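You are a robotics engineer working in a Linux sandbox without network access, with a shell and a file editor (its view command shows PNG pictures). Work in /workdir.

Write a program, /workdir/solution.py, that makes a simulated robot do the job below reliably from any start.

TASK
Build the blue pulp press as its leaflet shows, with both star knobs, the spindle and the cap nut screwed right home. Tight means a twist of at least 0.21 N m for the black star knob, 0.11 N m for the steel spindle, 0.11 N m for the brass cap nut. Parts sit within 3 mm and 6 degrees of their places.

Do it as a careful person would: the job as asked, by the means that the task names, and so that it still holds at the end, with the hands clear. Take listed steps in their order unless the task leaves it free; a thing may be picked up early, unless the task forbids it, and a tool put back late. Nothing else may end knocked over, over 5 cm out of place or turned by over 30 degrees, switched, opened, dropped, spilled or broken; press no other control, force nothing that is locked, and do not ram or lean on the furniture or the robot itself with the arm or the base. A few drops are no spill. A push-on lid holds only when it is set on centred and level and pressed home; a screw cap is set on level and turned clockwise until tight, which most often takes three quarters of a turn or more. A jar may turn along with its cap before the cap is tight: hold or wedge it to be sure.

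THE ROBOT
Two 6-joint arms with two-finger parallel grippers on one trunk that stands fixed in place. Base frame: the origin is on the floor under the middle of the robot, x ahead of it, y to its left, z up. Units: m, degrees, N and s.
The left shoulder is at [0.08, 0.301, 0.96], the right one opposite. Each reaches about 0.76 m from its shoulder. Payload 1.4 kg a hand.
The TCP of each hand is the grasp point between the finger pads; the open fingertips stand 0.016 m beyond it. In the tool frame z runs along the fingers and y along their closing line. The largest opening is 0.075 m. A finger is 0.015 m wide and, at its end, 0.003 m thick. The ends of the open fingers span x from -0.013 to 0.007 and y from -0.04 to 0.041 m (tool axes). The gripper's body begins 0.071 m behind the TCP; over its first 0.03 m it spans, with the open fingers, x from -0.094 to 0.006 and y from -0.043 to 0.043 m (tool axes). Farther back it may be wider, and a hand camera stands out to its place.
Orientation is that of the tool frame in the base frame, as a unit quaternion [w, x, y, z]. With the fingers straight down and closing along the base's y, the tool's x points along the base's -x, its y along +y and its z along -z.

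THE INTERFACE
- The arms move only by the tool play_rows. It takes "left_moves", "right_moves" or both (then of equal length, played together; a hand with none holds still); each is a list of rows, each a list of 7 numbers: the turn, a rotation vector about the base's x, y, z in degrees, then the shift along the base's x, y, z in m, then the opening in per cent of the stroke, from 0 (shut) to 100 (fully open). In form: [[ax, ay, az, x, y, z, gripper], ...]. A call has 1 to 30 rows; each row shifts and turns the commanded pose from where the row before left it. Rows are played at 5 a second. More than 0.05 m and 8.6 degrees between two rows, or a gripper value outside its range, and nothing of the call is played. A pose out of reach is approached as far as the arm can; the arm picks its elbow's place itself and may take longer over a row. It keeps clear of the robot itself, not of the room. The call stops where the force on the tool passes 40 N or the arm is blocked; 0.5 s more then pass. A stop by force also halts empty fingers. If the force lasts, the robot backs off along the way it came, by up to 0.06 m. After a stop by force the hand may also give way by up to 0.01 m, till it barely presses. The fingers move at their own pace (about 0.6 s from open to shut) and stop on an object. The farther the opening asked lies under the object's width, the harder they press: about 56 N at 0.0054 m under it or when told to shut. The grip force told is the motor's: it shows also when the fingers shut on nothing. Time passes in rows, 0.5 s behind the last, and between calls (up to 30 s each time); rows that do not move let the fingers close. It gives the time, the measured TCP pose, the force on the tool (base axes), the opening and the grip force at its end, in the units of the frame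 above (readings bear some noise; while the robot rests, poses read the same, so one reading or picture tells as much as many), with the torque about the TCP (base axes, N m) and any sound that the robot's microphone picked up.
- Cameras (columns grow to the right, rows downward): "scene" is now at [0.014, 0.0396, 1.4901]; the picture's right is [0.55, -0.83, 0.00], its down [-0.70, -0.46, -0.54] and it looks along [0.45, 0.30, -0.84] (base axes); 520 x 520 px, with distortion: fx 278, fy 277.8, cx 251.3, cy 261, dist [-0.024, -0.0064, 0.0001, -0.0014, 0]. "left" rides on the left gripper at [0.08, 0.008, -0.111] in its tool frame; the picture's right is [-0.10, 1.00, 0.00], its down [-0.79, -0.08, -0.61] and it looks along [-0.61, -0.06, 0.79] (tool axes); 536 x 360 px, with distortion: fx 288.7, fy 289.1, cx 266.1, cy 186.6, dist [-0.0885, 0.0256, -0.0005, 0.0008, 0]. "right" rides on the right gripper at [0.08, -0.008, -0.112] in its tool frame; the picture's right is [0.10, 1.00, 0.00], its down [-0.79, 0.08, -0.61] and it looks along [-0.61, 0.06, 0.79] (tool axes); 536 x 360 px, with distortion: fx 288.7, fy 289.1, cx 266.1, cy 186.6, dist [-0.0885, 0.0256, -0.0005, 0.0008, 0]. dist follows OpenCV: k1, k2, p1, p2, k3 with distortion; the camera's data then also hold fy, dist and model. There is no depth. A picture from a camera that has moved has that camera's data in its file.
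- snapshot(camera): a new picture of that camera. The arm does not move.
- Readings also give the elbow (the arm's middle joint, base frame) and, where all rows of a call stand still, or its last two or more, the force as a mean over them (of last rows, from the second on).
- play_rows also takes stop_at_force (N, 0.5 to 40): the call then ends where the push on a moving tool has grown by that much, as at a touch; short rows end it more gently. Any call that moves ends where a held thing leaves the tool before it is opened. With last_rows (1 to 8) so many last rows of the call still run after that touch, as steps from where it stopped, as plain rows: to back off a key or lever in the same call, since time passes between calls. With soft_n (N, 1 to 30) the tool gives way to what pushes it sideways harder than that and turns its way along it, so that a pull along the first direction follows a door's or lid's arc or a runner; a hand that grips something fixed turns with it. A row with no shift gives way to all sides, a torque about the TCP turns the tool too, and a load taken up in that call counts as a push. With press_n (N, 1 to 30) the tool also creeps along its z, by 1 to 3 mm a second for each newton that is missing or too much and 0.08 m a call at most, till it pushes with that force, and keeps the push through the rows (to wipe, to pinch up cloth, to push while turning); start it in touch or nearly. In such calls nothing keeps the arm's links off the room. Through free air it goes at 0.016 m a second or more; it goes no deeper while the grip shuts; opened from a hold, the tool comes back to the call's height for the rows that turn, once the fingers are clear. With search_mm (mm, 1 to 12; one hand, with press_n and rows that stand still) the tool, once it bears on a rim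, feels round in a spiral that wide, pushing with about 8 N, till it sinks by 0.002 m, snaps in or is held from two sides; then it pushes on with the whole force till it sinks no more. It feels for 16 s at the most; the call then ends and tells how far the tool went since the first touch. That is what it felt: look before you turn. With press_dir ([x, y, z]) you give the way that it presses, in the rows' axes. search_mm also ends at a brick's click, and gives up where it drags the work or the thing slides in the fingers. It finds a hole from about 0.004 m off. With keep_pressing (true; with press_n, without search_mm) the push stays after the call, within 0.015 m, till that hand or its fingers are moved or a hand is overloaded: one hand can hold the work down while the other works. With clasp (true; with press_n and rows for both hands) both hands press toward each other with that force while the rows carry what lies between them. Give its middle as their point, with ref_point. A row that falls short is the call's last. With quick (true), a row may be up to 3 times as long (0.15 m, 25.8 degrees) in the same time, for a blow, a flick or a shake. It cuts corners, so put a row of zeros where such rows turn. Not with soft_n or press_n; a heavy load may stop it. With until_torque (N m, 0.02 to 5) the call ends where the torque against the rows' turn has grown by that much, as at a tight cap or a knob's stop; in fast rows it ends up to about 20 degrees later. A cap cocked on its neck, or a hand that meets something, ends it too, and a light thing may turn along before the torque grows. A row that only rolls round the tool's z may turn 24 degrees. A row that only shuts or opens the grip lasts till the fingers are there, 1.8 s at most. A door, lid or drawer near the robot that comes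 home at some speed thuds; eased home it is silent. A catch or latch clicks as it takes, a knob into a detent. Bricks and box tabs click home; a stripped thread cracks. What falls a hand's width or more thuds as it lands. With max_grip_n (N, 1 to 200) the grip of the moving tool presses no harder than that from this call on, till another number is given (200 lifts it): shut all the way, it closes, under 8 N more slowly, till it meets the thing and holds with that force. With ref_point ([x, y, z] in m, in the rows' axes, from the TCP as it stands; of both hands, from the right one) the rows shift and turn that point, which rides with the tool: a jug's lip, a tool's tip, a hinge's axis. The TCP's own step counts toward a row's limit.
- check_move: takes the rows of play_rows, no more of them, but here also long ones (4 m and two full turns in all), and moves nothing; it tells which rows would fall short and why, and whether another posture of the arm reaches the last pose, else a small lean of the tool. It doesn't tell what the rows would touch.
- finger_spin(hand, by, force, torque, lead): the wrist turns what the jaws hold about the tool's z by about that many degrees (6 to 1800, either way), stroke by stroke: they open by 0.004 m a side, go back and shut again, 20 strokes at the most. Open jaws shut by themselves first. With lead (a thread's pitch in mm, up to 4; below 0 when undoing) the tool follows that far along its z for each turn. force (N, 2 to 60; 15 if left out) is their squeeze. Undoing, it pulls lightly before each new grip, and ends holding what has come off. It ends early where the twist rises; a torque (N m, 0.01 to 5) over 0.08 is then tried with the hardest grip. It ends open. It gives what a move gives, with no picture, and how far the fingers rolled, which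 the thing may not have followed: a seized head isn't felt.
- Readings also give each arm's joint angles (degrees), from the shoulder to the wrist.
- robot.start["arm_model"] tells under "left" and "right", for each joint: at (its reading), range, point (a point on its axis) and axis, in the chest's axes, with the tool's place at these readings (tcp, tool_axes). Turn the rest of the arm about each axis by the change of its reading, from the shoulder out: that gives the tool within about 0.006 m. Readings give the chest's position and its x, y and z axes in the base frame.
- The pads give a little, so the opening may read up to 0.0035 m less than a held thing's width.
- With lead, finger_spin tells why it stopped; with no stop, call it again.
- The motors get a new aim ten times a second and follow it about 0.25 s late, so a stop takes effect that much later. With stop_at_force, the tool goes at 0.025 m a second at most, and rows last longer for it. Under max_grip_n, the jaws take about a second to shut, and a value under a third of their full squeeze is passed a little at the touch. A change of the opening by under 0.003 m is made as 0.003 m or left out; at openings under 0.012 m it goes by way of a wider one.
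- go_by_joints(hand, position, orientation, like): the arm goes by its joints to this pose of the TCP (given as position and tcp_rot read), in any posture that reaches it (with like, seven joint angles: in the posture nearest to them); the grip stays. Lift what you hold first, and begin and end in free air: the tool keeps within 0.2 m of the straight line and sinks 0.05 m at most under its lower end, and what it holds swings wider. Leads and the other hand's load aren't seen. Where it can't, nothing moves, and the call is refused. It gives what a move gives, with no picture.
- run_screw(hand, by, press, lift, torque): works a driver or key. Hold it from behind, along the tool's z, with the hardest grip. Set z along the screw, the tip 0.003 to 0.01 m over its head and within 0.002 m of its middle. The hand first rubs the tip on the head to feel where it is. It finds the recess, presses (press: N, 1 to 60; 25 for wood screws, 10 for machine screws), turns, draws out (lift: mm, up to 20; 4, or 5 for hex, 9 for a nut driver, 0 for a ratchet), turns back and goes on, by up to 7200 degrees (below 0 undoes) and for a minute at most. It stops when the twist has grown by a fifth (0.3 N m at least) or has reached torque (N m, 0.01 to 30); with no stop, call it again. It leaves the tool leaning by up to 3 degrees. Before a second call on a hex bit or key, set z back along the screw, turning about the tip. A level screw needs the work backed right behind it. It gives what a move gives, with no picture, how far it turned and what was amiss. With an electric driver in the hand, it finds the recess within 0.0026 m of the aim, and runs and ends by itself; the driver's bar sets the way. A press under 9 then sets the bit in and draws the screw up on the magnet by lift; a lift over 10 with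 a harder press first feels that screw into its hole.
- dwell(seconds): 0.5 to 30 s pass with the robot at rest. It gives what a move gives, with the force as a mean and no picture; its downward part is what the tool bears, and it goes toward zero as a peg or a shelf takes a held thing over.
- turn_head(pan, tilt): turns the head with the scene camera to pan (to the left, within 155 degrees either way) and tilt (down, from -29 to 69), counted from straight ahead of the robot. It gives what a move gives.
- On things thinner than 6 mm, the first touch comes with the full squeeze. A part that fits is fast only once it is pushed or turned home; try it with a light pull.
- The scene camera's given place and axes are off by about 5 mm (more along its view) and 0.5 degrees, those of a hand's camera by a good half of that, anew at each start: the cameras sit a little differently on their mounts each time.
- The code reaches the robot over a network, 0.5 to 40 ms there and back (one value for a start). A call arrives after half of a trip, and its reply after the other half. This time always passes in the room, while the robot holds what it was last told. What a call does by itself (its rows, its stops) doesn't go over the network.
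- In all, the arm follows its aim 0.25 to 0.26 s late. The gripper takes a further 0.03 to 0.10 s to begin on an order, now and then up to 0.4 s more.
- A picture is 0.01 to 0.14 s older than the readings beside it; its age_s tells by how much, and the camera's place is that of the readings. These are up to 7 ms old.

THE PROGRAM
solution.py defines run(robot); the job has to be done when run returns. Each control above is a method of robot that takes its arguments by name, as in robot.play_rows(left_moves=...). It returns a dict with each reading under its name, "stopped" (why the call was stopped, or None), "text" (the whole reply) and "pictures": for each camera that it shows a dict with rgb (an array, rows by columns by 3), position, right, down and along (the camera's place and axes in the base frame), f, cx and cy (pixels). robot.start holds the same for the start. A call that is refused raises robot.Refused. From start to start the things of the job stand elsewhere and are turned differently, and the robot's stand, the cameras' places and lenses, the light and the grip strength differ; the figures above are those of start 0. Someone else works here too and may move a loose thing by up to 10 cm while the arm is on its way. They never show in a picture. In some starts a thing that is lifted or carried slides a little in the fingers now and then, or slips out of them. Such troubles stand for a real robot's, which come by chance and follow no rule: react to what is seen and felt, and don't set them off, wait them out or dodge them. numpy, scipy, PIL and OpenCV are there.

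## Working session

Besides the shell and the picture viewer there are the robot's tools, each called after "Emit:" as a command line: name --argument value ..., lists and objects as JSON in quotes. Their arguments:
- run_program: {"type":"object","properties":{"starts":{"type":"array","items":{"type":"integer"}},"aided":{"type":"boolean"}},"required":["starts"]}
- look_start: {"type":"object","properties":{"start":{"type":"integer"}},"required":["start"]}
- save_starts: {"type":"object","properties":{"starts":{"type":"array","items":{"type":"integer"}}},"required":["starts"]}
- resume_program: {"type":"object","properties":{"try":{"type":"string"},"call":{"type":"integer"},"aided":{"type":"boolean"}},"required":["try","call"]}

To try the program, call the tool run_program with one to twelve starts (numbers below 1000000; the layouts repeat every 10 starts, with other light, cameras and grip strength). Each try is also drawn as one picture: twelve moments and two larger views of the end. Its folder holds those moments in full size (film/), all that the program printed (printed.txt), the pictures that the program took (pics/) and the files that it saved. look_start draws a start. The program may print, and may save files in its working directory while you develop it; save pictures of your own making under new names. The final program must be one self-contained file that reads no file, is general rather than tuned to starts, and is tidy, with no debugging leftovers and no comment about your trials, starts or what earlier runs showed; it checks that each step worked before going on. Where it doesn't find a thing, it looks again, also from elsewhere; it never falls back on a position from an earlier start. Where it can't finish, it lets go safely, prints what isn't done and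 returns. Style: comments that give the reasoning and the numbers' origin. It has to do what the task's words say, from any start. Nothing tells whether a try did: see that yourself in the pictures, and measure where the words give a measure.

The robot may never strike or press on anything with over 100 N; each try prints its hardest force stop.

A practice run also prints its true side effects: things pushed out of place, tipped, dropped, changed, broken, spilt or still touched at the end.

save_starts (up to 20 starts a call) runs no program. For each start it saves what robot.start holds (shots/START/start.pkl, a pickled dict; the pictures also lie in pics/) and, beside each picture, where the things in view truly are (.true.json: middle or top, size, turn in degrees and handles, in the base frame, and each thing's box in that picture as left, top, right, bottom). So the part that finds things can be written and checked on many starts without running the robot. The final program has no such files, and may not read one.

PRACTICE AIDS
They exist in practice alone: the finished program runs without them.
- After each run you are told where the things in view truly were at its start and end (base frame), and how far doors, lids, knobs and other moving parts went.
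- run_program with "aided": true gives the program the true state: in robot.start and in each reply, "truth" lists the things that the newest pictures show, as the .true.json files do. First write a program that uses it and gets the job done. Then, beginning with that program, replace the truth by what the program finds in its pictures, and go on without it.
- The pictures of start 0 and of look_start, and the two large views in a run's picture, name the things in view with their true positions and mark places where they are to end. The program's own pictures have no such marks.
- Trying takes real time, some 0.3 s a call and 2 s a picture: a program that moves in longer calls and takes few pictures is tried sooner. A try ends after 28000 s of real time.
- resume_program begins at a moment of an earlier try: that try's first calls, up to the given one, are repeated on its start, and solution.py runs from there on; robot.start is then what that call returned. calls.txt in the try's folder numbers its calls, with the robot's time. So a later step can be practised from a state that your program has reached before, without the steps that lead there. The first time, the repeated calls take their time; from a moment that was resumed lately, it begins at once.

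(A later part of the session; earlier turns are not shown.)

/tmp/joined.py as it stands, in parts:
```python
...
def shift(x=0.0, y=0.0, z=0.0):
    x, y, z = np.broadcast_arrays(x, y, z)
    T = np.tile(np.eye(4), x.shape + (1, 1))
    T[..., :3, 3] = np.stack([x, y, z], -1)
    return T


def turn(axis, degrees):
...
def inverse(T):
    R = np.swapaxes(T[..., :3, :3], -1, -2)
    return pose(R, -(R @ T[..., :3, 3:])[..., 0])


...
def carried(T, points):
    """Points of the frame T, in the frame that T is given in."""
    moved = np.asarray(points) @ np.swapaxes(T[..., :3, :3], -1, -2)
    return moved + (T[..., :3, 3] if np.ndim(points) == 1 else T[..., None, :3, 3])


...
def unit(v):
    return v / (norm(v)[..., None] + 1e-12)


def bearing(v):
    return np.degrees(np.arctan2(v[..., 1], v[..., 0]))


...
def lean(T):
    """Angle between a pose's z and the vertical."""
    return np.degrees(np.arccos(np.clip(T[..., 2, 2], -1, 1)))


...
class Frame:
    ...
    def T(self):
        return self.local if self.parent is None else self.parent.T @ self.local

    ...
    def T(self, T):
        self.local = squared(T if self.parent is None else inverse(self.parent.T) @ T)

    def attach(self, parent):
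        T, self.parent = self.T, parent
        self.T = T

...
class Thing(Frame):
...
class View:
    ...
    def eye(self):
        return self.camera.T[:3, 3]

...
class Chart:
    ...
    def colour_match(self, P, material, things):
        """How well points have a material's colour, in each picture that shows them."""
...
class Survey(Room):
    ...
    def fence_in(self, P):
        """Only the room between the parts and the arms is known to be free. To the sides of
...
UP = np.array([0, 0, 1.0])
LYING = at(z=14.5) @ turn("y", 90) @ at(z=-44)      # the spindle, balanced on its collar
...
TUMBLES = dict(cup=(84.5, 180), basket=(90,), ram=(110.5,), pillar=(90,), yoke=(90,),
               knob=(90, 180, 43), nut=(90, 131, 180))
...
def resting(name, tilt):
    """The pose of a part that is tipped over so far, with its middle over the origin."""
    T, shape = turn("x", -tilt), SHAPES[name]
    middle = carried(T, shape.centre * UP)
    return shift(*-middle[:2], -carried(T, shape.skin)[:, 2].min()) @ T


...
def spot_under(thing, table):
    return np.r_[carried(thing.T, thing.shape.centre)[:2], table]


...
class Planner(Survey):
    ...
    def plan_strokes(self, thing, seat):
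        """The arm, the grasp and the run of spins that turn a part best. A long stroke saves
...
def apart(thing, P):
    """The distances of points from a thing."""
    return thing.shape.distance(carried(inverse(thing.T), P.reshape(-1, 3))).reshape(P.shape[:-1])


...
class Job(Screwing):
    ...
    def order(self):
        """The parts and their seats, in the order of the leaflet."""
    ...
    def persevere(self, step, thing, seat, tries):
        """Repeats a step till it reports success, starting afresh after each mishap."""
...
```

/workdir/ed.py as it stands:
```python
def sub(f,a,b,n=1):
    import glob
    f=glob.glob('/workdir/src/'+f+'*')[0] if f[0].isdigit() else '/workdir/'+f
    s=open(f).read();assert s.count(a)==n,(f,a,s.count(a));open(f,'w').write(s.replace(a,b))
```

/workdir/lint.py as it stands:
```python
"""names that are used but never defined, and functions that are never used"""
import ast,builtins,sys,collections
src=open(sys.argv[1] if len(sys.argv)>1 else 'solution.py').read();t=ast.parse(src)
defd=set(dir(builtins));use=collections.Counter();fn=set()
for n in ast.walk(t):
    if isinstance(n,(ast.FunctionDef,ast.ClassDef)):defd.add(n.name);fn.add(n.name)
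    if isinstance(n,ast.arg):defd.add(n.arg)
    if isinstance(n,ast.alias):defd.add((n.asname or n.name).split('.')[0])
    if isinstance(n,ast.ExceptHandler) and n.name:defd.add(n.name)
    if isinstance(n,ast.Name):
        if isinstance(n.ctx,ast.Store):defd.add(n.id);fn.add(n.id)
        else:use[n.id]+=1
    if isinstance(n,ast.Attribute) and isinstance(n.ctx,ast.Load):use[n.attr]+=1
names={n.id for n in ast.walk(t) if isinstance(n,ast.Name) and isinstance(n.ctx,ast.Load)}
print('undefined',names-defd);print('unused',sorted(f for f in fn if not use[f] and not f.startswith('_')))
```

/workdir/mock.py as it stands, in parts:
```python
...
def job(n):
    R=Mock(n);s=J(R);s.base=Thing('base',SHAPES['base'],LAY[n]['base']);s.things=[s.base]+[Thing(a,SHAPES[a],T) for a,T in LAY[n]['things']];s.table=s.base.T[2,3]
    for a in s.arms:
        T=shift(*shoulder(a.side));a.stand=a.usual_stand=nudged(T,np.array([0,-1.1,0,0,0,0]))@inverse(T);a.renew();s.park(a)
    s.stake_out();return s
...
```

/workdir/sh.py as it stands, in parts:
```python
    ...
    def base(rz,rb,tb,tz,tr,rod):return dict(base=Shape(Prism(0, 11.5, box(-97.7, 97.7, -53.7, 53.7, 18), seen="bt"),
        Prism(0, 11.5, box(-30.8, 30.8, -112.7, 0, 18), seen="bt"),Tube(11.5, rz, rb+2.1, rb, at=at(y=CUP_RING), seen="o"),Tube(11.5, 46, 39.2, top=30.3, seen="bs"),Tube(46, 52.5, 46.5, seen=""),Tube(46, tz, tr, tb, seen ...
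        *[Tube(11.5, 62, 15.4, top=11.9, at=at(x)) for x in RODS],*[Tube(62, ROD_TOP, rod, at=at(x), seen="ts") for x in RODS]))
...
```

```bash
cd /workdir && ls dev; cat dev/t_go.py dev/cfg.py dev/log.py build.py; cat off.py
```

```text
cfg.py
log.py
t_drop.py
t_go.py
t_knob.py
t_rake.py
t_settle.py
t_survey.py
t_sync.py
_advance=Job.advance
def advance(s,thing,seat):
    r=_advance(s,thing,seat)
    if r: say('   truth',truth_of(s,thing.name));checkpoint(s,thing.name)
    if r and thing.name==STRESS.get(START): STRESS.pop(START);stress(s,thing,seat,np.arange(2,40,2.5))
    return r
Job.advance=advance
def stress(s,thing,seat,levels):
    arm,grasp,spins=s.plan_strokes(thing,seat)
    s.surround(arm,thing,grasp,spins[0]-bearing((inverse(seat.T)@thing.T)[:3,0]),0.014)
    axis=pose(seat.T[:3,:3],thing.T[:3,3]);arm.grip(0,56);T0=arm.hand.T;k=arm.name
    try:
      for a in levels:
        q=arm.joints(axis@grasp.tool(spins[0]-a));arm.play(arm.aims_along([q]),3);r=s.robot.last
        say('   stress',a,'turned',round(-bearing((arm.hand.T@inverse(T0))[:3,0]),1),'M',r[k+'_moment'],'F',r[k+'_ft_force'],'w',arm.opening)
    except Halted:pass
    arm.relax();arm.grip(grasp.gape(.014));s.eye_on(arm,thing,1);say('   truth',truth_of(s,thing.name),truth_of(s,'base'));arm.rise(.045)
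_screw=Screwing.screw
def screw(s,thing,seat):
    say('   truth before',truth_of(s,thing.name));_screw(s,thing,seat)
Screwing.screw=screw
_check=Handling.check_seat
def check_seat(s,arms,thing,seat,rise):
    try:_check(s,arms,thing,seat,rise)
    except Mishap as e:
        say('   truth',truth_of(s,thing.name));raise
Handling.check_seat=check_seat
_order=Job.order
Job.order=lambda s:[x for x in _order(s) if x[0].name not in SKIP.get(START,())]
_eye=Handling.eye_on
def eye_on(s,arm,thing,reach):
    r=_eye(s,arm,thing,reach)
    if thing.parent or thing.name=='spindle': say('   true',truth_of(s,thing.name))
    return r
Handling.eye_on=eye_on
_again=Survey.find_again
def find_again(s,thing):
    try:_again(s,thing)
    finally:say('   truth',truth_of(s,thing.name),'believed',carried(thing.T,thing.shape.centre).round(3).tolist())
Survey.find_again=find_again
def run(robot):
    R=Tap(robot);s=None
    try:
        s=Job(R);V=s.survey()
        dump(dict(s=s,V=V,truth=list(R.truth.values()),moves=MOVES),'log.pkl');checkpoint(s,'survey')
        say([(t.name,t.T[:3,3].round(3).tolist()) for t in s.things])
        s.build()
    except Done as e:say('done',e)
    except Exception: say(traceback.format_exc())
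    try: s.finish()
    except Exception: say(traceback.format_exc())
    dump(dict(moves=MOVES,calls=R.calls),'calls.pkl')
LIMIT[0]=12000
SKIP={}
STRESS={}
import pickle, time, traceback, re, resource
np.set_printoptions(suppress=True,precision=2,linewidth=170)
class Done(Exception):pass
LIMIT=[3600]
class Tap:
    def __init__(s,robot):
        s.r=robot;s.start=robot.start;s.Refused=robot.Refused;s.calls=[];s.truth={};s.last=robot.start;s.t0=time.time();s.note(robot.start)
    def note(s,r):
        T=r.get('truth') or []
        s.now=T
        for t in T: s.truth[(t['name'],tuple(np.round(t['centre'],3)))]=t
    def __getattr__(s,n):
        if n.startswith('__'): raise AttributeError(n)
        f=getattr(s.r,n)
        def g(**k):
            if time.time()-s.t0>LIMIT[0]: LIMIT[0]+=200;raise Done('wall limit')
            r=f(**k);s.note(r)
            if 't' in r and 'left_position' in r:s.last=r
            s.calls.append((n,k,{a:b for a,b in r.items() if a not in('pictures',)}))
            odd=[l for l in r.get('text','').split('\n') if re.search('sound|heard|thud|crack|click',l)]
            if r.get('stopped') or odd or 'out of reach' in r.get('text',''): say('   !',n,r.get('stopped'),odd,r.get('sound'),[(r.get(a+'_moment'),r.get(a+'_ft_force')) for a in SIDES if a+'_moves' in k])
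            return r
        return g
    def __reduce__(s): return (dict,())
MOVES=[]
_move=Arm.move
def move(self,corners,pace=1.0,free=True,*a,**k):
    q0=self.q.copy();r=_move(self,corners,pace,free,*a,**k)
    MOVES.append(dict(arm=self.name,q0=q0,goal=np.array(corners[-1]),q=self.q.copy(),aim=self.aim.copy(),read=self.reading.copy(),way=self.way.copy(),free=free,held=self.held and self.held.name,rest=k.get('rest',3),pace=pace));return r
Arm.move=move
def _gs(s): return {k:v for k,v in s.__dict__.items() if k!='slope'}
def _ss(s,d): s.__dict__.update(d);s.slope=slopes(s.rgb)
View.__getstate__=_gs;View.__setstate__=_ss
class Pk(pickle.Pickler):
    def persistent_id(s,o):
        if isinstance(o,Shape):
            for k,v in SHAPES.items():
                if v is o:return 'S'+k
        if o is TRUNK:return 'T'
        if isinstance(o,Tap):return 'R'
    def reducer_override(s,o):
        if isinstance(o,type) and o.__name__ in globals() and globals()[o.__name__] is o and o.__module__==Shape.__module__: return (eval,("__import__('builtins').SOL['%s']"%o.__name__,))
        return NotImplemented
import builtins;builtins.SOL=globals()
def dump(o,f):
    with open(f,'wb') as h: Pk(h).dump(o)
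LOGF=open('dev.txt','w')
def say(*a): print(*a,file=LOGF,flush=True)
import os
os.makedirs('my',exist_ok=True)
def overlay(v,subjects,things,sc=2,gamma=0.8):
    im=cv2.resize((255*(v.rgb/255.)**gamma).astype(np.uint8),None,fx=sc,fy=sc,interpolation=cv2.INTER_CUBIC)
    for t in subjects:
        P,uv,n,sh=v.edges(t,things)
        if not len(P):continue
        d,w=v.match(uv,n,2)
        for p,ok in zip(uv,(abs(d)<1)&(w>0.1)):
            x,y=((p+.5)*sc-.5).round().astype(int);im[y:y+2,x:x+2]=(0,255,0) if ok else (255,0,0)
    return im
NOTE=[0]
def fmt(x):
    if isinstance(x,np.ndarray) and x.shape==(6,): return str((x*[1,1,1,1e3,1e3,1e3]).round(1))
    if isinstance(x,(float,np.floating)): return '%.4f'%x if abs(x)<.1 else '%.2f'%x
    if isinstance(x,(tuple,list)): return ' '.join(map(fmt,x))
    return str(x)
def note(s,kind,*a):
    if a and (isinstance(a[0],View) or isinstance(a[0],list) and isinstance(a[0][0],View)):
        V=a[0] if isinstance(a[0],list) else [a[0]];S=a[1] if isinstance(a[1],list) else [a[1]];NOTE[0]+=1
        for i,v in enumerate(V): cv2.imwrite('my/%03d_%d.jpg'%(NOTE[0],i),overlay(v,S,s.things)[:,:,::-1])
        dump(dict(kind=kind,views=V,subjects=S,things=s.things,truth=s.robot.now,arms=s.arms),'my/%03d.pkl'%NOTE[0])
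        a=('#%d'%NOTE[0],)+a[2:]
        if S[-1].parent in [x.hand for x in s.arms] and S[-1].name in PARTS: a+=('inhand',(carried(S[-1].local,[0,0,PARTS[S[-1].name].pinch*MM])*1e3).round(1),np.degrees(np.arctan2(-S[-1].local[0,2],-S[-1].local[2,2])).round(1))
    say('[%d]'%(len(s.robot.calls)+s.robot.base),kind,fmt(a))
Room.note=note
Tap.base=0
_trim=Arm.trim
def trim(s,goal,slack,point=np.zeros(3),*aa,**k):
    o=[];p=s.play
    def play(*a,**k):
        p(*a,**k);o.append((gap(s.hand.T@shift(*point),goal@shift(*point))[3:]*1e3).round(1).tolist())
    o.append((gap(s.hand.T@shift(*point),goal@shift(*point))[3:]*1e3).round(1).tolist())
    s.play=play
    try: r=_trim(s,goal,slack,point,*aa,**k)
    finally: del s.play
    say('   trim',str(o[:-1]).replace(' ','').replace('],[',' '),'rot',gap(s.hand.T,goal)[:3].round(1));return r
Arm.trim=trim
def checkpoint(s,tag):
    n=len(s.robot.calls)+s.robot.base;dump(s,'my/at%d.pkl'%n);say('== checkpoint',tag,n,'t',s.robot.last['t'],'wall',round(time.time()-s.robot.t0),'cpu',round(time.process_time()),'MB',resource.getrusage(0).ru_maxrss//1000)
class Up(pickle.Unpickler):
    def persistent_load(s,k): return SHAPES[k[1:]] if k[0]=='S' else TRUNK if k=='T' else s.R
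def restore(R,f):
    u=Up(open(f,'rb'));u.R=R;R.base=int(f.split('/at')[1][:-4]);return u.load()
def truth_of(s,name):
    return [(t['centre'],t.get('yaw'),t.get('tilt')) for t in s.robot.now if t['name'].endswith(name)]
START=int(os.getcwd().split('start')[-1].split('/')[0]) if 'start' in os.getcwd() else -1
say('start',START,os.getcwd())
def true_pose(s,name):
    """truth of the newest pictures, in the program's frame"""
    T=list(s.robot.truth.values());b=[t for t in T if t['name'].endswith('base')][-1];t=[t for t in T if t['name'].endswith(name)][-1]
    TB=shift(*b['centre'][:2],.74)@turn('z',b['yaw']+0.)@at(y=29.5);c=np.array(t['centre'])
    P=shift(*c)@turn('z',t.get('yaw',0)+0.)@turn('y',-t['tilt'])@at(z=-43)
    return s.base.T@inverse(TB)@P
"""build.py [dev file ...]: joins src/ (and dev files) into solution.py"""
import glob,sys,os
def source(): return ''.join(open(f).read() for f in sorted(glob.glob('/workdir/src/*.py')))
def clean():
    s=source().replace("    def note(self, *what):\n        pass\n\n","")
    return ''.join(l for l in s.splitlines(True) if not l.lstrip().startswith('self.note(') and not l.rstrip().endswith('# dev'))
if __name__=='__main__':
    s=(source() if sys.argv[1:] else clean())+''.join('\n\n'+open(f).read() for f in sys.argv[1:])
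    compile(s,'solution.py','exec');open('/workdir/solution.py','w').write(s);print(len(s.split('\n')),'lines')
    os.makedirs('/tmp/chk',exist_ok=True);os.system('cd /tmp/chk && python3 -c "import runpy;runpy.run_path(\'/workdir/solution.py\');print(\'imports\')"')
"""offline helpers: from off import *"""
import sys,types,pickle,json,glob,time,os
import build
_m=types.ModuleType('solution');sys.modules['solution']=_m
open('/tmp/joined.py','w').write(build.source())
exec(compile(build.source(),'/tmp/joined.py','exec'),_m.__dict__)
globals().update({k:v for k,v in _m.__dict__.items() if not k.startswith('__')})
from sheet import sheet,crop
np.set_printoptions(suppress=True,precision=2,linewidth=170)
class Still:
    def __init__(s,n): s.start=pickle.load(open(f'/workdir/shots/{n}/start.pkl','rb'))
    def snapshot(s,camera): return s.start
def true_things(T):
    out=[]
    for t in T:
        n=t['name'].split()[-1]
        if n not in SHAPES: continue
        c=np.array(t['centre']);Y=turn('z',t.get('yaw',0)+0.)
        if n=='spindle' and t.get('tilt',0)>30: P=shift(*c)@Y@turn('y',-t['tilt'])@at(z=-43)
        else:
            z=t['foot_top_z'][0] if 'foot_top_z' in t else c[2]-SHAPES[n].centre[2]
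            P=shift(c[0],c[1],z)@Y@at(y={'base':29.5,'dish':14}.get(n,0))
        out.append(Thing(n,SHAPES[n],P))
    return out
def shot_truth(n):
    th={}
    for c in ['scene','left','right']:
        for t in json.load(open(f'/workdir/shots/{n}/pics/000_{c}.true.json'))['things']: th[(t['name'],tuple(t['centre']))]=t
    return list(th.values())
def overlay(v,subjects,things,sc=2,gamma=0.75,box=None):
    im=cv2.resize((255*(v.rgb/255.)**gamma).astype(np.uint8),None,fx=sc,fy=sc,interpolation=cv2.INTER_CUBIC)
    for t in subjects:
        P,uv,n,sh=v.edges(t,things)
        if not len(P):continue
        d,w=v.match(uv,n,2)
        for p,ok in zip(uv,(abs(d)<1)&(w>0.1)):
            x,y=((p+.5)*sc-.5).round().astype(int);im[y:y+2,x:x+2]=(0,255,0) if ok else (255,0,0)
    if box is not None:
        c=((v.project(box[0])+.5)*sc).astype(int);h=int(box[1]*sc);im=cv2.getRectSubPix(im,(2*h,2*h),(float(c[0]),float(c[1])))
    return im
import builtins;builtins.SOL=_m.__dict__
def _ss(s,d): s.__dict__.update(d);s.slope=slopes(s.rgb)
View.__setstate__=_ss
class Up(pickle.Unpickler):
    def persistent_load(s,k): return SHAPES[k[1:]] if k[0]=='S' else TRUNK if k=='T' else None
def load(f): return Up(open(f,'rb')).load()
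```

```bash
cd /workdir && cat src/50_arm.py; cat mock.py
```

```text
# ----------------------------------------------------------------------- moving an arm

class Mishap(Exception):
    """A step went wrong in a way that a fresh attempt may put right."""


class Halted(Mishap):
    """The robot has ended a move early."""


class Lost(Mishap):
    """A thing has to be looked for before the next attempt."""

    def __init__(self, thing, why):
        super().__init__(why)
        self.thing = thing


class Arm:
    """One arm, driven joint by joint.

    The robot follows rows of tool poses, but its errors belong to the joints: each reads a
    fixed angle wrong (`offset`) and trails its aim by its friction, and the whole arm sits a
    little askew on the trunk (`stand`). So all motion is planned in true joint angles, and
    the aim leads each moving joint by the lag that it will have.
    """

    PLAY = np.array([0.18, 0.06, 0, 0.03, 0.09, 0.07])      # a link trails its motor by this
    SCATTER = np.array([0.04, 0.1, 0.1, 0.35, 0.25, 0.2])   # of a joint's smallest moves

    def __init__(self, robot, name):
        self.robot, self.name, self.side = robot, name, SIDES[name]
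        self.offset, self.held, self.gripped = np.zeros(6), None, 0
        self.stand = self.usual_stand = np.eye(4)
        self.learnt = np.zeros((2, 6))      # lag beyond the usual, going down and going up
        self.way, self.reading, self.trail = np.ones(6), 0, 0
        self.read(robot.start)
        self.aim, self.asked = self.reading, WIDEST
        self.mount = inverse(self.hand.T) @ camera_pose(robot.start["pictures"][name])

    def read(self, reply):
        w, x, y, z = reply[self.name + "_tcp_rot"]
        T = pose(Rotation.from_quat([x, y, z, w]).as_matrix(), reply[self.name + "_position"])
        before, self.reading = self.reading, joints_for(self.side, T)
        self.trail = np.clip(self.trail + self.reading - before, -self.PLAY, self.PLAY)
        self.posture = reply[self.name + "_joint angles"]
        self.opening = max(reply[self.name + "_grip_width"], 0)
        self.twist = reply[self.name + "_moment"][2]    # against a clockwise turn, from above
        self.renew()

    def renew(self):
        """A new frame for the hand, so that earlier pictures keep theirs."""
        self.q = self.reading + self.offset - self.trail
        self.hand = Frame(self.pose(self.q))
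        if self.held:
            self.held.parent = self.hand

    def believe(self):
        """Keeps, for the moves near here, what a picture has shown of the hand's pose."""
        self.stand = self.hand.T @ inverse(tool_pose(self.side, self.q))

    def pose(self, q):
        return self.stand @ tool_pose(self.side, q)

    def joints(self, T):
        return joints_for(self.side, inverse(self.stand) @ T)

    def balls(self, q, *riders):
        centres, radii = arm_balls(self.side, q, *riders)
        return carried(self.stand, centres), radii

    def leeway(self, q):
        return leeway(q - self.offset)

    def lead(self, q, way, push=np.zeros(6)):
        """Degrees by which the aim must lead joints that move `way` (1, -1, or 0 to rest in
        the middle of their friction). The shoulder's friction grows with the reach. `push`
        is a twist and a force to bear on the work, besides the weight of what is held."""
        T = self.pose(q)
        reach = norm((T[:3, 3] - shoulder(self.side))[:2])
        friction = np.array([0.45, 0.3 + 2.4 * reach, 1.0, 0.8, 0.85, 0.8])
        if self.held:
            weight = np.array([0, 0, PARTS[self.held.name].weight])
            lever = carried(T @ self.held.local, self.held.shape.centre) - T[:3, 3]
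            push = push + np.r_[np.cross(lever, weight), weight]
        effort = jacobian(self.side, q).T @ np.r_[push[:3], np.degrees(push[3:])] / STIFFNESS
        learnt = self.learnt.mean(0) + way * (self.learnt[1] - self.learnt[0]) / 2
        return way * (friction + self.PLAY) + learnt + effort

    def play(self, aims, rest=0, **options):
        """Sends aims (joint angles as read) as rows, split to stay within a row's limits."""
        grip, rows = 100 * self.asked / WIDEST, []
        aims = attainable(np.reshape(aims, (-1, 6)))
        poses = tool_pose(self.side, np.array([self.aim, *aims]))
        for step in gap(poses[:-1], poses[1:]) if len(aims) else ():
            n = 1 + int(max(norm(step[:3]) / 8.55, norm(step[3:]) / 0.049))
            rows += [[*(step / n), grip]] * n
        rows += [[0] * 6 + [grip]] * rest
        calls = -(-len(rows) // 30)
        for i in range(calls):
            part = rows[i * len(rows) // calls:(i + 1) * len(rows) // calls]
            try:
                reply = self.robot.play_rows(**{self.name + "_moves": part}, **options)
            except self.robot.Refused as refusal:
                self.rebase()
                raise Halted(f"the {self.name} arm refused a move: {refusal}")
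            self.read(reply)
            hindered = reply["stopped"] or "leant on" in reply["text"]
            if hindered or "out of reach" in reply["text"]:
                self.rebase()
                if hindered or len(aims):       # rows that stand still only lose their aim
                    raise Halted(f"the {self.name} arm {reply['stopped'] or 'was hindered'}")
        if len(aims):
            self.aim = aims[-1]

    def rebase(self):
        """Rows count from the robot's own aim, which isn't known after a call that ended early,
        and drifts by some mm over many calls. A move by the joints, to where the arm is
        anyway, sets it anew."""
        self.aim = attainable(self.reading + self.lead(self.q, np.zeros(6)))
        T = tool_pose(self.side, self.aim)
        x, y, z, w = Rotation.from_matrix(T[:3, :3]).as_quat()
        try:
            self.read(self.robot.go_by_joints(hand=self.name, position=T[:3, 3].tolist(),
                                              orientation=[w, x, y, z], like=list(self.posture)))
        except self.robot.Refused:
            self.aim = self.reading

    def aims_along(self, path, push=np.zeros(6)):
        """The aims for a path of true angles. Friction holds a joint best that has under 0.1
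        degrees to go in all, if its aim leaves it in peace."""
        aims, reached, way = [], self.q, np.zeros(6)
        for q in path:
            moves = np.abs(q - reached) > np.where((q - reached) * way > 0, 0, 0.1)
            way = np.where(moves, np.sign(q - reached), way)
            reached = np.where(moves, q, reached)
            aims.append(np.where(way, reached - self.offset, self.reading)
                        + self.lead(q, way, push))
        self.way = way
        return aims

    def paced(self, corners, pace):
        """Rows through the corners that start and end gently. At a pace of 1 the fastest
        row takes the hand 35 mm or turns a joint 7 degrees."""
        Q = np.array([self.q, *corners])
        steps = np.diff(Q, axis=0)
        travel = [norm(jacobian(self.side, q + d / 2)[3:] @ d) for q, d in zip(Q, steps)]
        cost = np.maximum(np.array(travel) / 0.035, np.abs(steps).max(1) / 7) / pace + 1e-6
        run = np.r_[0, np.cumsum(cost)]
        rows = np.arange(4 + int(run[-1])) + 0.5
        done = np.cumsum(np.minimum(np.minimum(rows / 3, rows[::-1] / 4), 1))
        return np.stack([np.interp(run[-1] * done / done[-1], run, q) for q in Q.T], 1)

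    def move(self, corners, pace=1.0, free=True, rest=3, push=np.zeros(6)):
        """Moves through joint angles. In free air, what is left over teaches the lags."""
        path = self.paced(corners, pace)
        lately = path[-1] - (path[-5] if len(path) > 4 else self.q)
        self.play(self.aims_along(path, push), rest)
        if free:
            self.learn(path[-1], lately * self.way > 0.4, 0.5)

    def relax(self):
        """Puts the aims in the middle of the joints' friction, where nothing creeps."""
        self.play([self.reading + self.lead(self.q, np.zeros(6))])

    def learn(self, goal, joints, gain):
        miss = np.clip(goal - self.q, -1, 1) * joints
        self.learnt[(self.way > 0).astype(int), np.arange(6)] += gain * miss
        self.learnt = self.learnt.clip(-1.5, 1.5)

    def trim(self, goal, slack, point=np.zeros(3), tries=12):
        """Nudges the tool's `point` to within `slack` (a twist) of its place at the pose
        `goal`. A joint sticks and then jumps, so only those move whose gain outweighs their
        scatter (which grows by a fifth of the step), and from rest they are first aimed a
        little short. Returns what is left, in units of the slack."""
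        subsets = np.array(list(itertools.product((False, True), repeat=6)))
        way, short = np.zeros(6), np.zeros(6)
        for tried in range(tries + 1):
            here = self.hand.T @ shift(*point)
            miss = gap(here, goal @ shift(*point)) / slack
            if np.abs(miss).max() < 1 or tried == tries:
                break
            J = jacobian(self.side, self.q, here[:3, 3]) / slack[:, None]
            lever, Js = norm(J.T), J * subsets[:, None]
            Jt = np.swapaxes(Js, 1, 2)
            moves = np.linalg.solve(Jt @ Js + np.diag((0.2 * lever) ** 2),
                                    Jt @ miss[:, None])[..., 0]
            cost = (norm(moves @ J.T - miss) ** 2
                    + norm(lever * np.hypot(subsets * self.SCATTER, 0.2 * moves)) ** 2)
            step = moves[1 + cost[1:].argmin()]
            going_on, way = np.sign(step) == way, np.sign(step)
            rested = self.reading + self.lead(self.q, 0.75 * way) + 0.7 * step
            creep = self.aim + way * np.maximum(0.8 * np.abs(step), 0.06 + short)
            before = self.q
            self.play([np.where(going_on & (way != 0), creep, rested)], 2)
            short = np.where((self.q - before) * way < 0.05, 0.08, 0)
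        self.relax()
        return np.abs(miss).max()

    def sunk(self, q, depth, point):
        """The angles q with the shoulder moved so far that the tool's `point` is lower."""
        rate = jacobian(self.side, q, carried(self.pose(q), point))[5, 1]
        return q - [0, depth / rate, 0, 0, 0, 0]

    def sink(self, depth, point):
        """The last millimetres down are left to the shoulder, while friction holds the other
        joints: that way nothing jumps aside."""
        self.move([self.sunk(self.q, depth, point)], 0.05, free=False)

    def line(self, goal):
        """Joint angles along a straight line from here to a tool pose."""
        twist = gap(self.hand.T, goal)
        n = 2 + int(max(norm(twist[3:]) / 0.01, norm(twist[:3]) / 4))
        return self.joints(nudged(self.hand.T, np.outer(np.linspace(0, 1, n)[1:], twist)))

    def rise(self, height, pace=0.3):
        """Straight up, as far as the joints allow."""
        path = self.line(shift(z=height) @ self.hand.T)
        path = path[np.cumprod(self.leeway(path) > -2) > 0]
        if len(path):
            self.move(path, pace, free=False)

    def grip(self, opening, force=200):
        self.asked = min(opening, WIDEST)
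        self.play([], 1, max_grip_n=force)

    def riders(self, opening=None):
        """Balls for the fingers and for what they hold, in the tool's frame."""
        balls = finger_balls(self.opening if opening is None else opening)
        if self.held:
            skin = carried(self.held.local, self.held.shape.skin)
            balls = np.r_[balls, np.c_[skin, np.zeros(len(skin))]]
        return balls


def camera_pose(picture):
    axes = np.array([picture["right"], picture["down"], picture["along"]]).T
    return squared(pose(axes, picture["position"]))
"""mock.py layout...: runs the job on a kinematic stand-in (no pictures, no contacts)"""
from off import *
import solution as S, traceback
LAY=pickle.load(open('/workdir/lays.pkl','rb'))
class Stop(Exception):pass
class Mock:
    class Refused(Exception):pass
    def __init__(s,n):
        s.start=pickle.load(open(f'/workdir/shots/{n}/start.pkl','rb'));s.r=dict(s.start,stopped=None);s.t=0;s.calls=0;s.pics=0
        s.cmd={};s.q={};s.width=0
        for k,side in SIDES.items():
            w,x,y,z=s.start[k+'_tcp_rot'];s.cmd[k]=pose(Rotation.from_quat([x,y,z,w]).as_matrix(),s.start[k+'_position']);s.q[k]=joints_for(side,s.cmd[k])
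    def snapshot(s,camera): s.pics+=1;return s.start
    def go_by_joints(s,hand,position,orientation,like=None):
        w,x,y,z=orientation;s.cmd[hand]=pose(Rotation.from_quat([x,y,z,w]).as_matrix(),position);s.calls+=1;return dict(s.r)
    def play_rows(s,**k):
        s.calls+=1;s.r=dict(s.r,stopped=None)
        for nm,side in SIDES.items():
            rows=k.get(nm+'_moves') or []
            assert len(rows)<=30
            for row in rows:
                row=np.array(row);assert norm(row[:3])<=8.6 and norm(row[3:6])<=.05 and 0<=row[6]<=100
                s.cmd[nm]=nudged(s.cmd[nm],row[:6]);a=joints_for(side,s.cmd[nm])
                f=np.array([.45,.3+2.4*norm((s.cmd[nm][:3,3]-shoulder(side))[:2]),1,.8,.85,.8]);s.q[nm]=np.clip(s.q[nm],a-f,a+f);s.t+=.2
            if rows:
                s.t+=.5;T=tool_pose(side,s.q[nm]);x,y,z,w=Rotation.from_matrix(T[:3,:3]).as_quat()
                s.r[nm+'_tcp_rot']=[w,x,y,z];s.r[nm+'_position']=T[:3,3];s.r[nm+'_grip_width']=max(row[6]*.00075,s.width)if row[6]==0 else row[6]*.00075
                s.r[nm+'_moment']=[0,0,.7 if len(rows)==3 and row[6]==0 else 0]
        return s.r
def fake_fit(views,subjects,things,freedom,*a): return {t:1 for t in subjects},{t:100 for t in subjects},{}
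S.fit=fake_fit;S.hunt=lambda *a:None;S.slopes=lambda r:None
S.Survey.match_spindle=lambda s,*a:(9,s.named('spindle')[0]);S.Survey.find_again=lambda s,t:(s.missing.discard(t),print('AGAIN',t.name,end=' | '))
S.print=lambda *a:None
class J(Job):
    def note(s,kind,*a):
        if kind in os.environ.get('K','plan,staging,strokes,mishap').split(','): print(kind[:3],*[round(x,2) if isinstance(x,float) else x for x in a if not isinstance(x,(View,Thing))],end=' | ')
    def recover(s,thing,seat):
        if s.setbacks>1:raise Mishap('x') if s.setbacks<0 else Stop()
        Job.recover(s,thing,seat)
    def surround(s,arm,thing,grasp,*a): s.robot.width=grasp.width-.001;return Job.surround(s,arm,thing,grasp,*a)
    def advance(s,thing,seat):
        if thing.name in os.environ.get('N',thing.name).split(','):
            try:return Job.advance(s,thing,seat)
            except (Mishap,Stop) as e:
                print('FAIL',thing.name,e)
                for a in s.arms:a.held=None
        thing.attach(s.base);thing.T=seat.T;return True
    def rake(s,thing,p): print('RAKE',thing.name,bool(p.hoe),(p.start[:3,3]*1e3).round(),((p.end-p.start)[:3,3]*1e3).round(),end=' | ');Job.rake(s,thing,p)
def job(n):
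    R=Mock(n);s=J(R);s.base=Thing('base',SHAPES['base'],LAY[n]['base']);s.things=[s.base]+[Thing(a,SHAPES[a],T) for a,T in LAY[n]['things']];s.table=s.base.T[2,3]
    for a in s.arms:
        T=shift(*shoulder(a.side));a.stand=a.usual_stand=nudged(T,np.array([0,-1.1,0,0,0,0]))@inverse(T);a.renew();s.park(a)
    s.stake_out();return s
if __name__=='__main__':
  for n in map(int,sys.argv[1:]):
    s=job(n);t0=time.time();print('layout',n)
    try:s.build();s.finish()
    except Exception:traceback.print_exc()
    print('  t',round(s.robot.t),'calls',s.robot.calls,'pics',s.robot.pics,'cpu',round(time.time()-t0))
```

```bash
cd /workdir && python3 lint.py; awk 'length>100 && !/self.note\(/ {print FILENAME": "FNR": "length}' src/*.py; (time K=mishap python3 mock.py 1 > /tmp/m1.txt 2>&1 &  K=mishap python3 mock.py 2 > /tmp/m2.txt 2>&1; wait); cat /tmp/m1.txt /tmp/m2.txt
```

```text
undefined set()
unused ['persistent_id', 'persistent_load', 'reducer_override', 'restore', 'sh', 'true_pose']
src/45_search.py: 175: 101
layout 1
  t 1688 calls 810 pics 169 cpu 53
layout 2
RAKE spindle True [-16.  16.  -6.] [-15. -79.   1.] | AGAIN spindle |   t 1801 calls 882 pics 178 cpu 76
real	0m53.815s
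user	0m48.340s
sys	0m0.506s
```

```bash
cd /workdir && python3 - <<'E'
from ed import sub
sub('45','''        thing.T = max(thing.T, flipped, key=lambda T: np.sum(
            self.colour_match(carried(T, ring), "brass", things + [Thing("body", body, T)]) - least))
''','''        thing.T = max(thing.T, flipped, key=lambda T: np.sum(self.colour_match(
            carried(T, ring), "brass", things + [Thing("body", body, T)]) - least))
''')
E
cat > ms.py <<'E'
"""ms.py seed0 seed1: mock stress, one moved or dropped part each"""
import os;os.environ['K']='none'
from mock import *
import mock
class K(J):
    def note(s,kind,*a):
        if kind=='mishap': s.log.append(str(a[0]))
        if kind=='plan': s.log.append('carry%.2f%s'%(a[1],'' if a[-1] else 's'))
    def recover(s,thing,seat): Job.recover(s,thing,seat)
    def advance(s,thing,seat): return Job.advance(s,thing,seat)
    def screw(s,thing,seat): s.plan_strokes(thing,seat)
    def find_again(s,t): s.missing.discard(t)
    def rake(s,thing,p):
        s.log.append('rake');T=thing.T;Job.rake(s,thing,p)
        if thing.name=='yoke' and lean(T)>45: thing.T=shift(*spot_under(thing,s.table))@turn('z',bearing(T[:3,0]))
        else: thing.T=shift(*-0.02*unit((thing.T-T)[:3,3]))@thing.T
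def case(seed):
    r=np.random.default_rng(seed);n=seed%10;s=job(n);s.__class__=K;s.log=[]
    steps=list(s.order());k=r.integers(len(steps));thing,seat=steps[k]
    for t,se in steps[:k]: t.attach(s.base);t.T=se.T
    p0=spot_under(thing,s.table);kind='moved' if r.random()<.35 else 'dropped'
    for _ in range(500):
        if kind=='moved':
            a=r.uniform(0,360);p=p0+r.uniform(.04,.1)*turn('z',a)[:3,0];rest=LYING if thing.name=='spindle' else np.eye(4)
        else:
            u=r.uniform(.2,1);p=p0*(1-u)+u*s.base.T[:3,3]+np.r_[r.normal(0,.05,2),0]
            tl=TUMBLES.get(thing.name,());tilt=r.choice(tl) if len(tl) and r.random()<.6 else 0
            rest=LYING if thing.name=='spindle' else resting(thing.name,tilt)
        thing.T=shift(*p)@turn('z',r.uniform(0,360))@rest
        sk=carried(thing.T,thing.shape.skin)
        loc=carried(inverse(s.base.T),p)
        if all(apart(t,sk).min()>.002 and apart(t,p[None]+.005*UP).min()>0 for t in s.things if t is not thing) and -.19<loc[1]<.16: break
    else: return
    s.extent=np.r_[s.extent,[thing.T[:3,3]]];s.fence_in(s.extent);t0=time.time();T0=thing.T
    try: ok=s.persevere(lambda:s.advance(thing,seat),thing,seat,6)
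    except Mishap as e: ok=False;s.log.append('!!'+str(e))
    except Exception: ok=False;s.log.append(traceback.format_exc())
    print('ok  ' if ok else 'FAIL',seed,thing.name,kind,round(lean(T0)),(loc[:2]*1e3).round(),'%ds'%(time.time()-t0),' | '.join(s.log)[:330],flush=True)
    return s,thing,seat,T0
if __name__=='__main__':
    for seed in range(int(sys.argv[1]),int(sys.argv[2])): case(seed)
E
export OMP_NUM_THREADS=1 OPENBLAS_NUM_THREADS=1; (timeout 560 python3 ms.py 0 100 > /tmp/s1.txt 2>&1 & timeout 560 python3 ms.py 100 200 > /tmp/s2.txt 2>&1; wait); cat /tmp/s1.txt /tmp/s2.txt | grep -c '^ok'; cat /tmp/s1.txt /tmp/s2.txt | grep -v '^ok'
```

```text
177
FAIL 2 spindle moved 90 [-20. 112.] 29s no hand gets at the spindle | no hand gets at the spindle | no hand gets at the spindle | no hand gets at the spindle | no hand gets at the spindle | no hand gets at the spindle
FAIL 10 spindle moved 90 [35. 70.] 6s no hand gets at the spindle | no hand gets at the spindle | no hand gets at the spindle | no hand gets at the spindle | no hand gets at the spindle | no hand gets at the spindle
FAIL 22 spindle moved 90 [-16. 141.] 152s no hand gets at the spindle | no hand gets at the spindle | no hand gets at the spindle | no hand gets at the spindle | no hand gets at the spindle | no hand gets at the spindle
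FAIL 69 cup dropped 180 [-123.   91.] 80s rake | rake | rake | rake | rake | rake
FAIL 82 knob dropped 43 [116.  30.] 13s no hand gets at the knob | no hand gets at the knob | no hand gets at the knob | rake | no hand gets at the knob | no hand gets at the knob | no hand gets at the knob
FAIL 181 knob dropped 0 [52. 78.] 5s no hand gets at the knob | no hand gets at the knob | no hand gets at the knob | no hand gets at the knob | no hand gets at the knob | no hand gets at the knob
FAIL 182 spindle moved 90 [  7. 123.] 94s rake | no hand gets at the spindle | no hand gets at the spindle | no hand gets at the spindle | no hand gets at the spindle | no hand gets at the spindle
FAIL 192 spindle dropped 90 [11. 99.] 30s rake | no hand gets at the spindle | no hand gets at the spindle | no hand gets at the spindle | no hand gets at the spindle | no hand gets at the spindle
```

```bash
cd /workdir && cat /tmp/s1.txt /tmp/s2.txt | grep '^ok' | grep -v -E 's carry[0-9.]+$' | cut -c1-200
```

```text
ok   3 spindle moved 90 [239.  34.] 4s carry0.83s | carry0.76
ok   5 knob dropped 180 [207. -54.] 9s carry0.28s | carry0.68
ok   7 nut dropped 180 [121. -86.] 7s carry0.31s | carry0.57
ok   12 yoke dropped 90 [  12. -130.] 2s rake | carry0.75
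ok   21 basket dropped 90 [-163.  -27.] 8s carry0.94s | carry0.75
ok   23 cup dropped 85 [-164.   75.] 9s carry0.53s | carry0.81
ok   28 knob dropped 180 [ 161. -179.] 6s carry0.32s | carry0.66
ok   34 cup dropped 84 [-32. 145.] 8s carry0.16s | carry0.77
ok   36 ram dropped 110 [-164.  -53.] 5s carry0.62s | carry1.00
ok   39 nut dropped 180 [132. -65.] 19s rake | carry0.27s | carry0.58
ok   40 yoke dropped 90 [129. -99.] 8s rake | carry1.00
ok   45 nut dropped 90 [315. -54.] 6s carry0.68s | carry0.87
ok   49 cup dropped 180 [-29. 124.] 7s carry0.04s | carry0.68s | carry0.60
ok   50 spindle dropped 90 [114. 111.] 5s carry0.65s | carry0.74
ok   54 ram dropped 110 [-84. 133.] 12s rake | carry0.51s | carry0.54
ok   57 cup dropped 84 [-146.   48.] 8s carry0.82s | carry0.85
ok   58 pillar dropped 90 [  73. -155.] 6s carry0.47s | carry0.99
ok   59 spindle dropped 90 [125. -59.] 4s carry0.75s | carry0.74
ok   61 pillar dropped 90 [ -5. 101.] 14s carry0.27s | carry0.28s | carry0.99
ok   66 nut dropped 180 [259.  46.] 6s carry0.25s | carry0.57
ok   67 spindle moved 90 [209.  85.] 5s carry0.80s | carry0.76
ok   70 knob dropped 180 [245. -38.] 7s carry0.22s | carry0.63
ok   73 spindle moved 90 [151. 101.] 4s carry0.39s | carry0.75
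ok   76 yoke dropped 90 [  70. -109.] 12s rake | carry0.92
ok   77 cup dropped 85 [-191.   94.] 8s carry0.77s | carry0.87
ok   78 knob dropped 180 [ 61. -85.] 5s carry0.25s | carry0.66
ok   84 knob dropped 90 [211.  10.] 6s carry0.39s | carry0.75
ok   105 basket dropped 90 [-92. 106.] 7s carry0.84s | carry0.78
ok   108 cup dropped 180 [-134.  -45.] 14s carry0.24s | carry0.87s | carry0.76
ok   109 yoke dropped 90 [ -43. -149.] 4s rake | carry0.98
ok   116 basket dropped 90 [-34. 102.] 7s carry0.19s | carry0.83
ok   125 pillar dropped 90 [ 35. 110.] 13s rake | rake | carry0.11s | carry0.47
ok   126 basket dropped 90 [-160.  117.] 7s carry0.86s | carry0.83
ok   134 spindle dropped 90 [ 88. 123.] 5s carry0.30s | carry0.78
ok   138 knob dropped 180 [127. -93.] 6s carry0.32s | carry0.69
ok   139 pillar dropped 90 [ -57. -158.] 9s carry0.44s | carry0.39
ok   147 cup dropped 84 [-138.   42.] 8s carry0.67s | carry0.87
ok   148 dish dropped 0 [-184.   58.] 6s carry0.76s | carry0.80
ok   150 pillar dropped 90 [ -78. -135.] 7s carry0.43s | carry0.36s | carry0.95
ok   157 cup dropped 85 [-98.  96.] 9s carry0.81s | carry0.99
ok   161 nut dropped 131 [196.  -7.] 6s carry0.20s | carry0.61
ok   170 spindle dropped 90 [118. 127.] 4s carry0.82s | carry0.75
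ok   171 spindle dropped 90 [140.  95.] 5s carry0.78s | carry0.78
ok   172 ram dropped 110 [-150.  -13.] 5s carry0.45s | carry0.55
ok   173 spindle dropped 90 [224.  32.] 4s carry0.85s | carry0.76
ok   179 nut dropped 90 [ 64. -98.] 5s carry0.66s | carry0.60
ok   185 basket dropped 90 [-149.   91.] 8s carry0.84s | carry0.95
ok   187 yoke dropped 90 [  -4. -136.] 15s rake | carry0.84
ok   197 nut dropped 131 [ 50. -78.] 6s carry0.13s | carry0.59
ok   199 pillar dropped 90 [ -50. -124.] 5s carry0.47s | carry1.00
```

```bash
cd /workdir && sed -i 's/LIMIT\[0\]=12000/LIMIT[0]=9500/' dev/cfg.py && python3 build.py dev/log.py dev/t_go.py dev/cfg.py && cp -r src old/src_031
```

```text
imports
3086 lines
```

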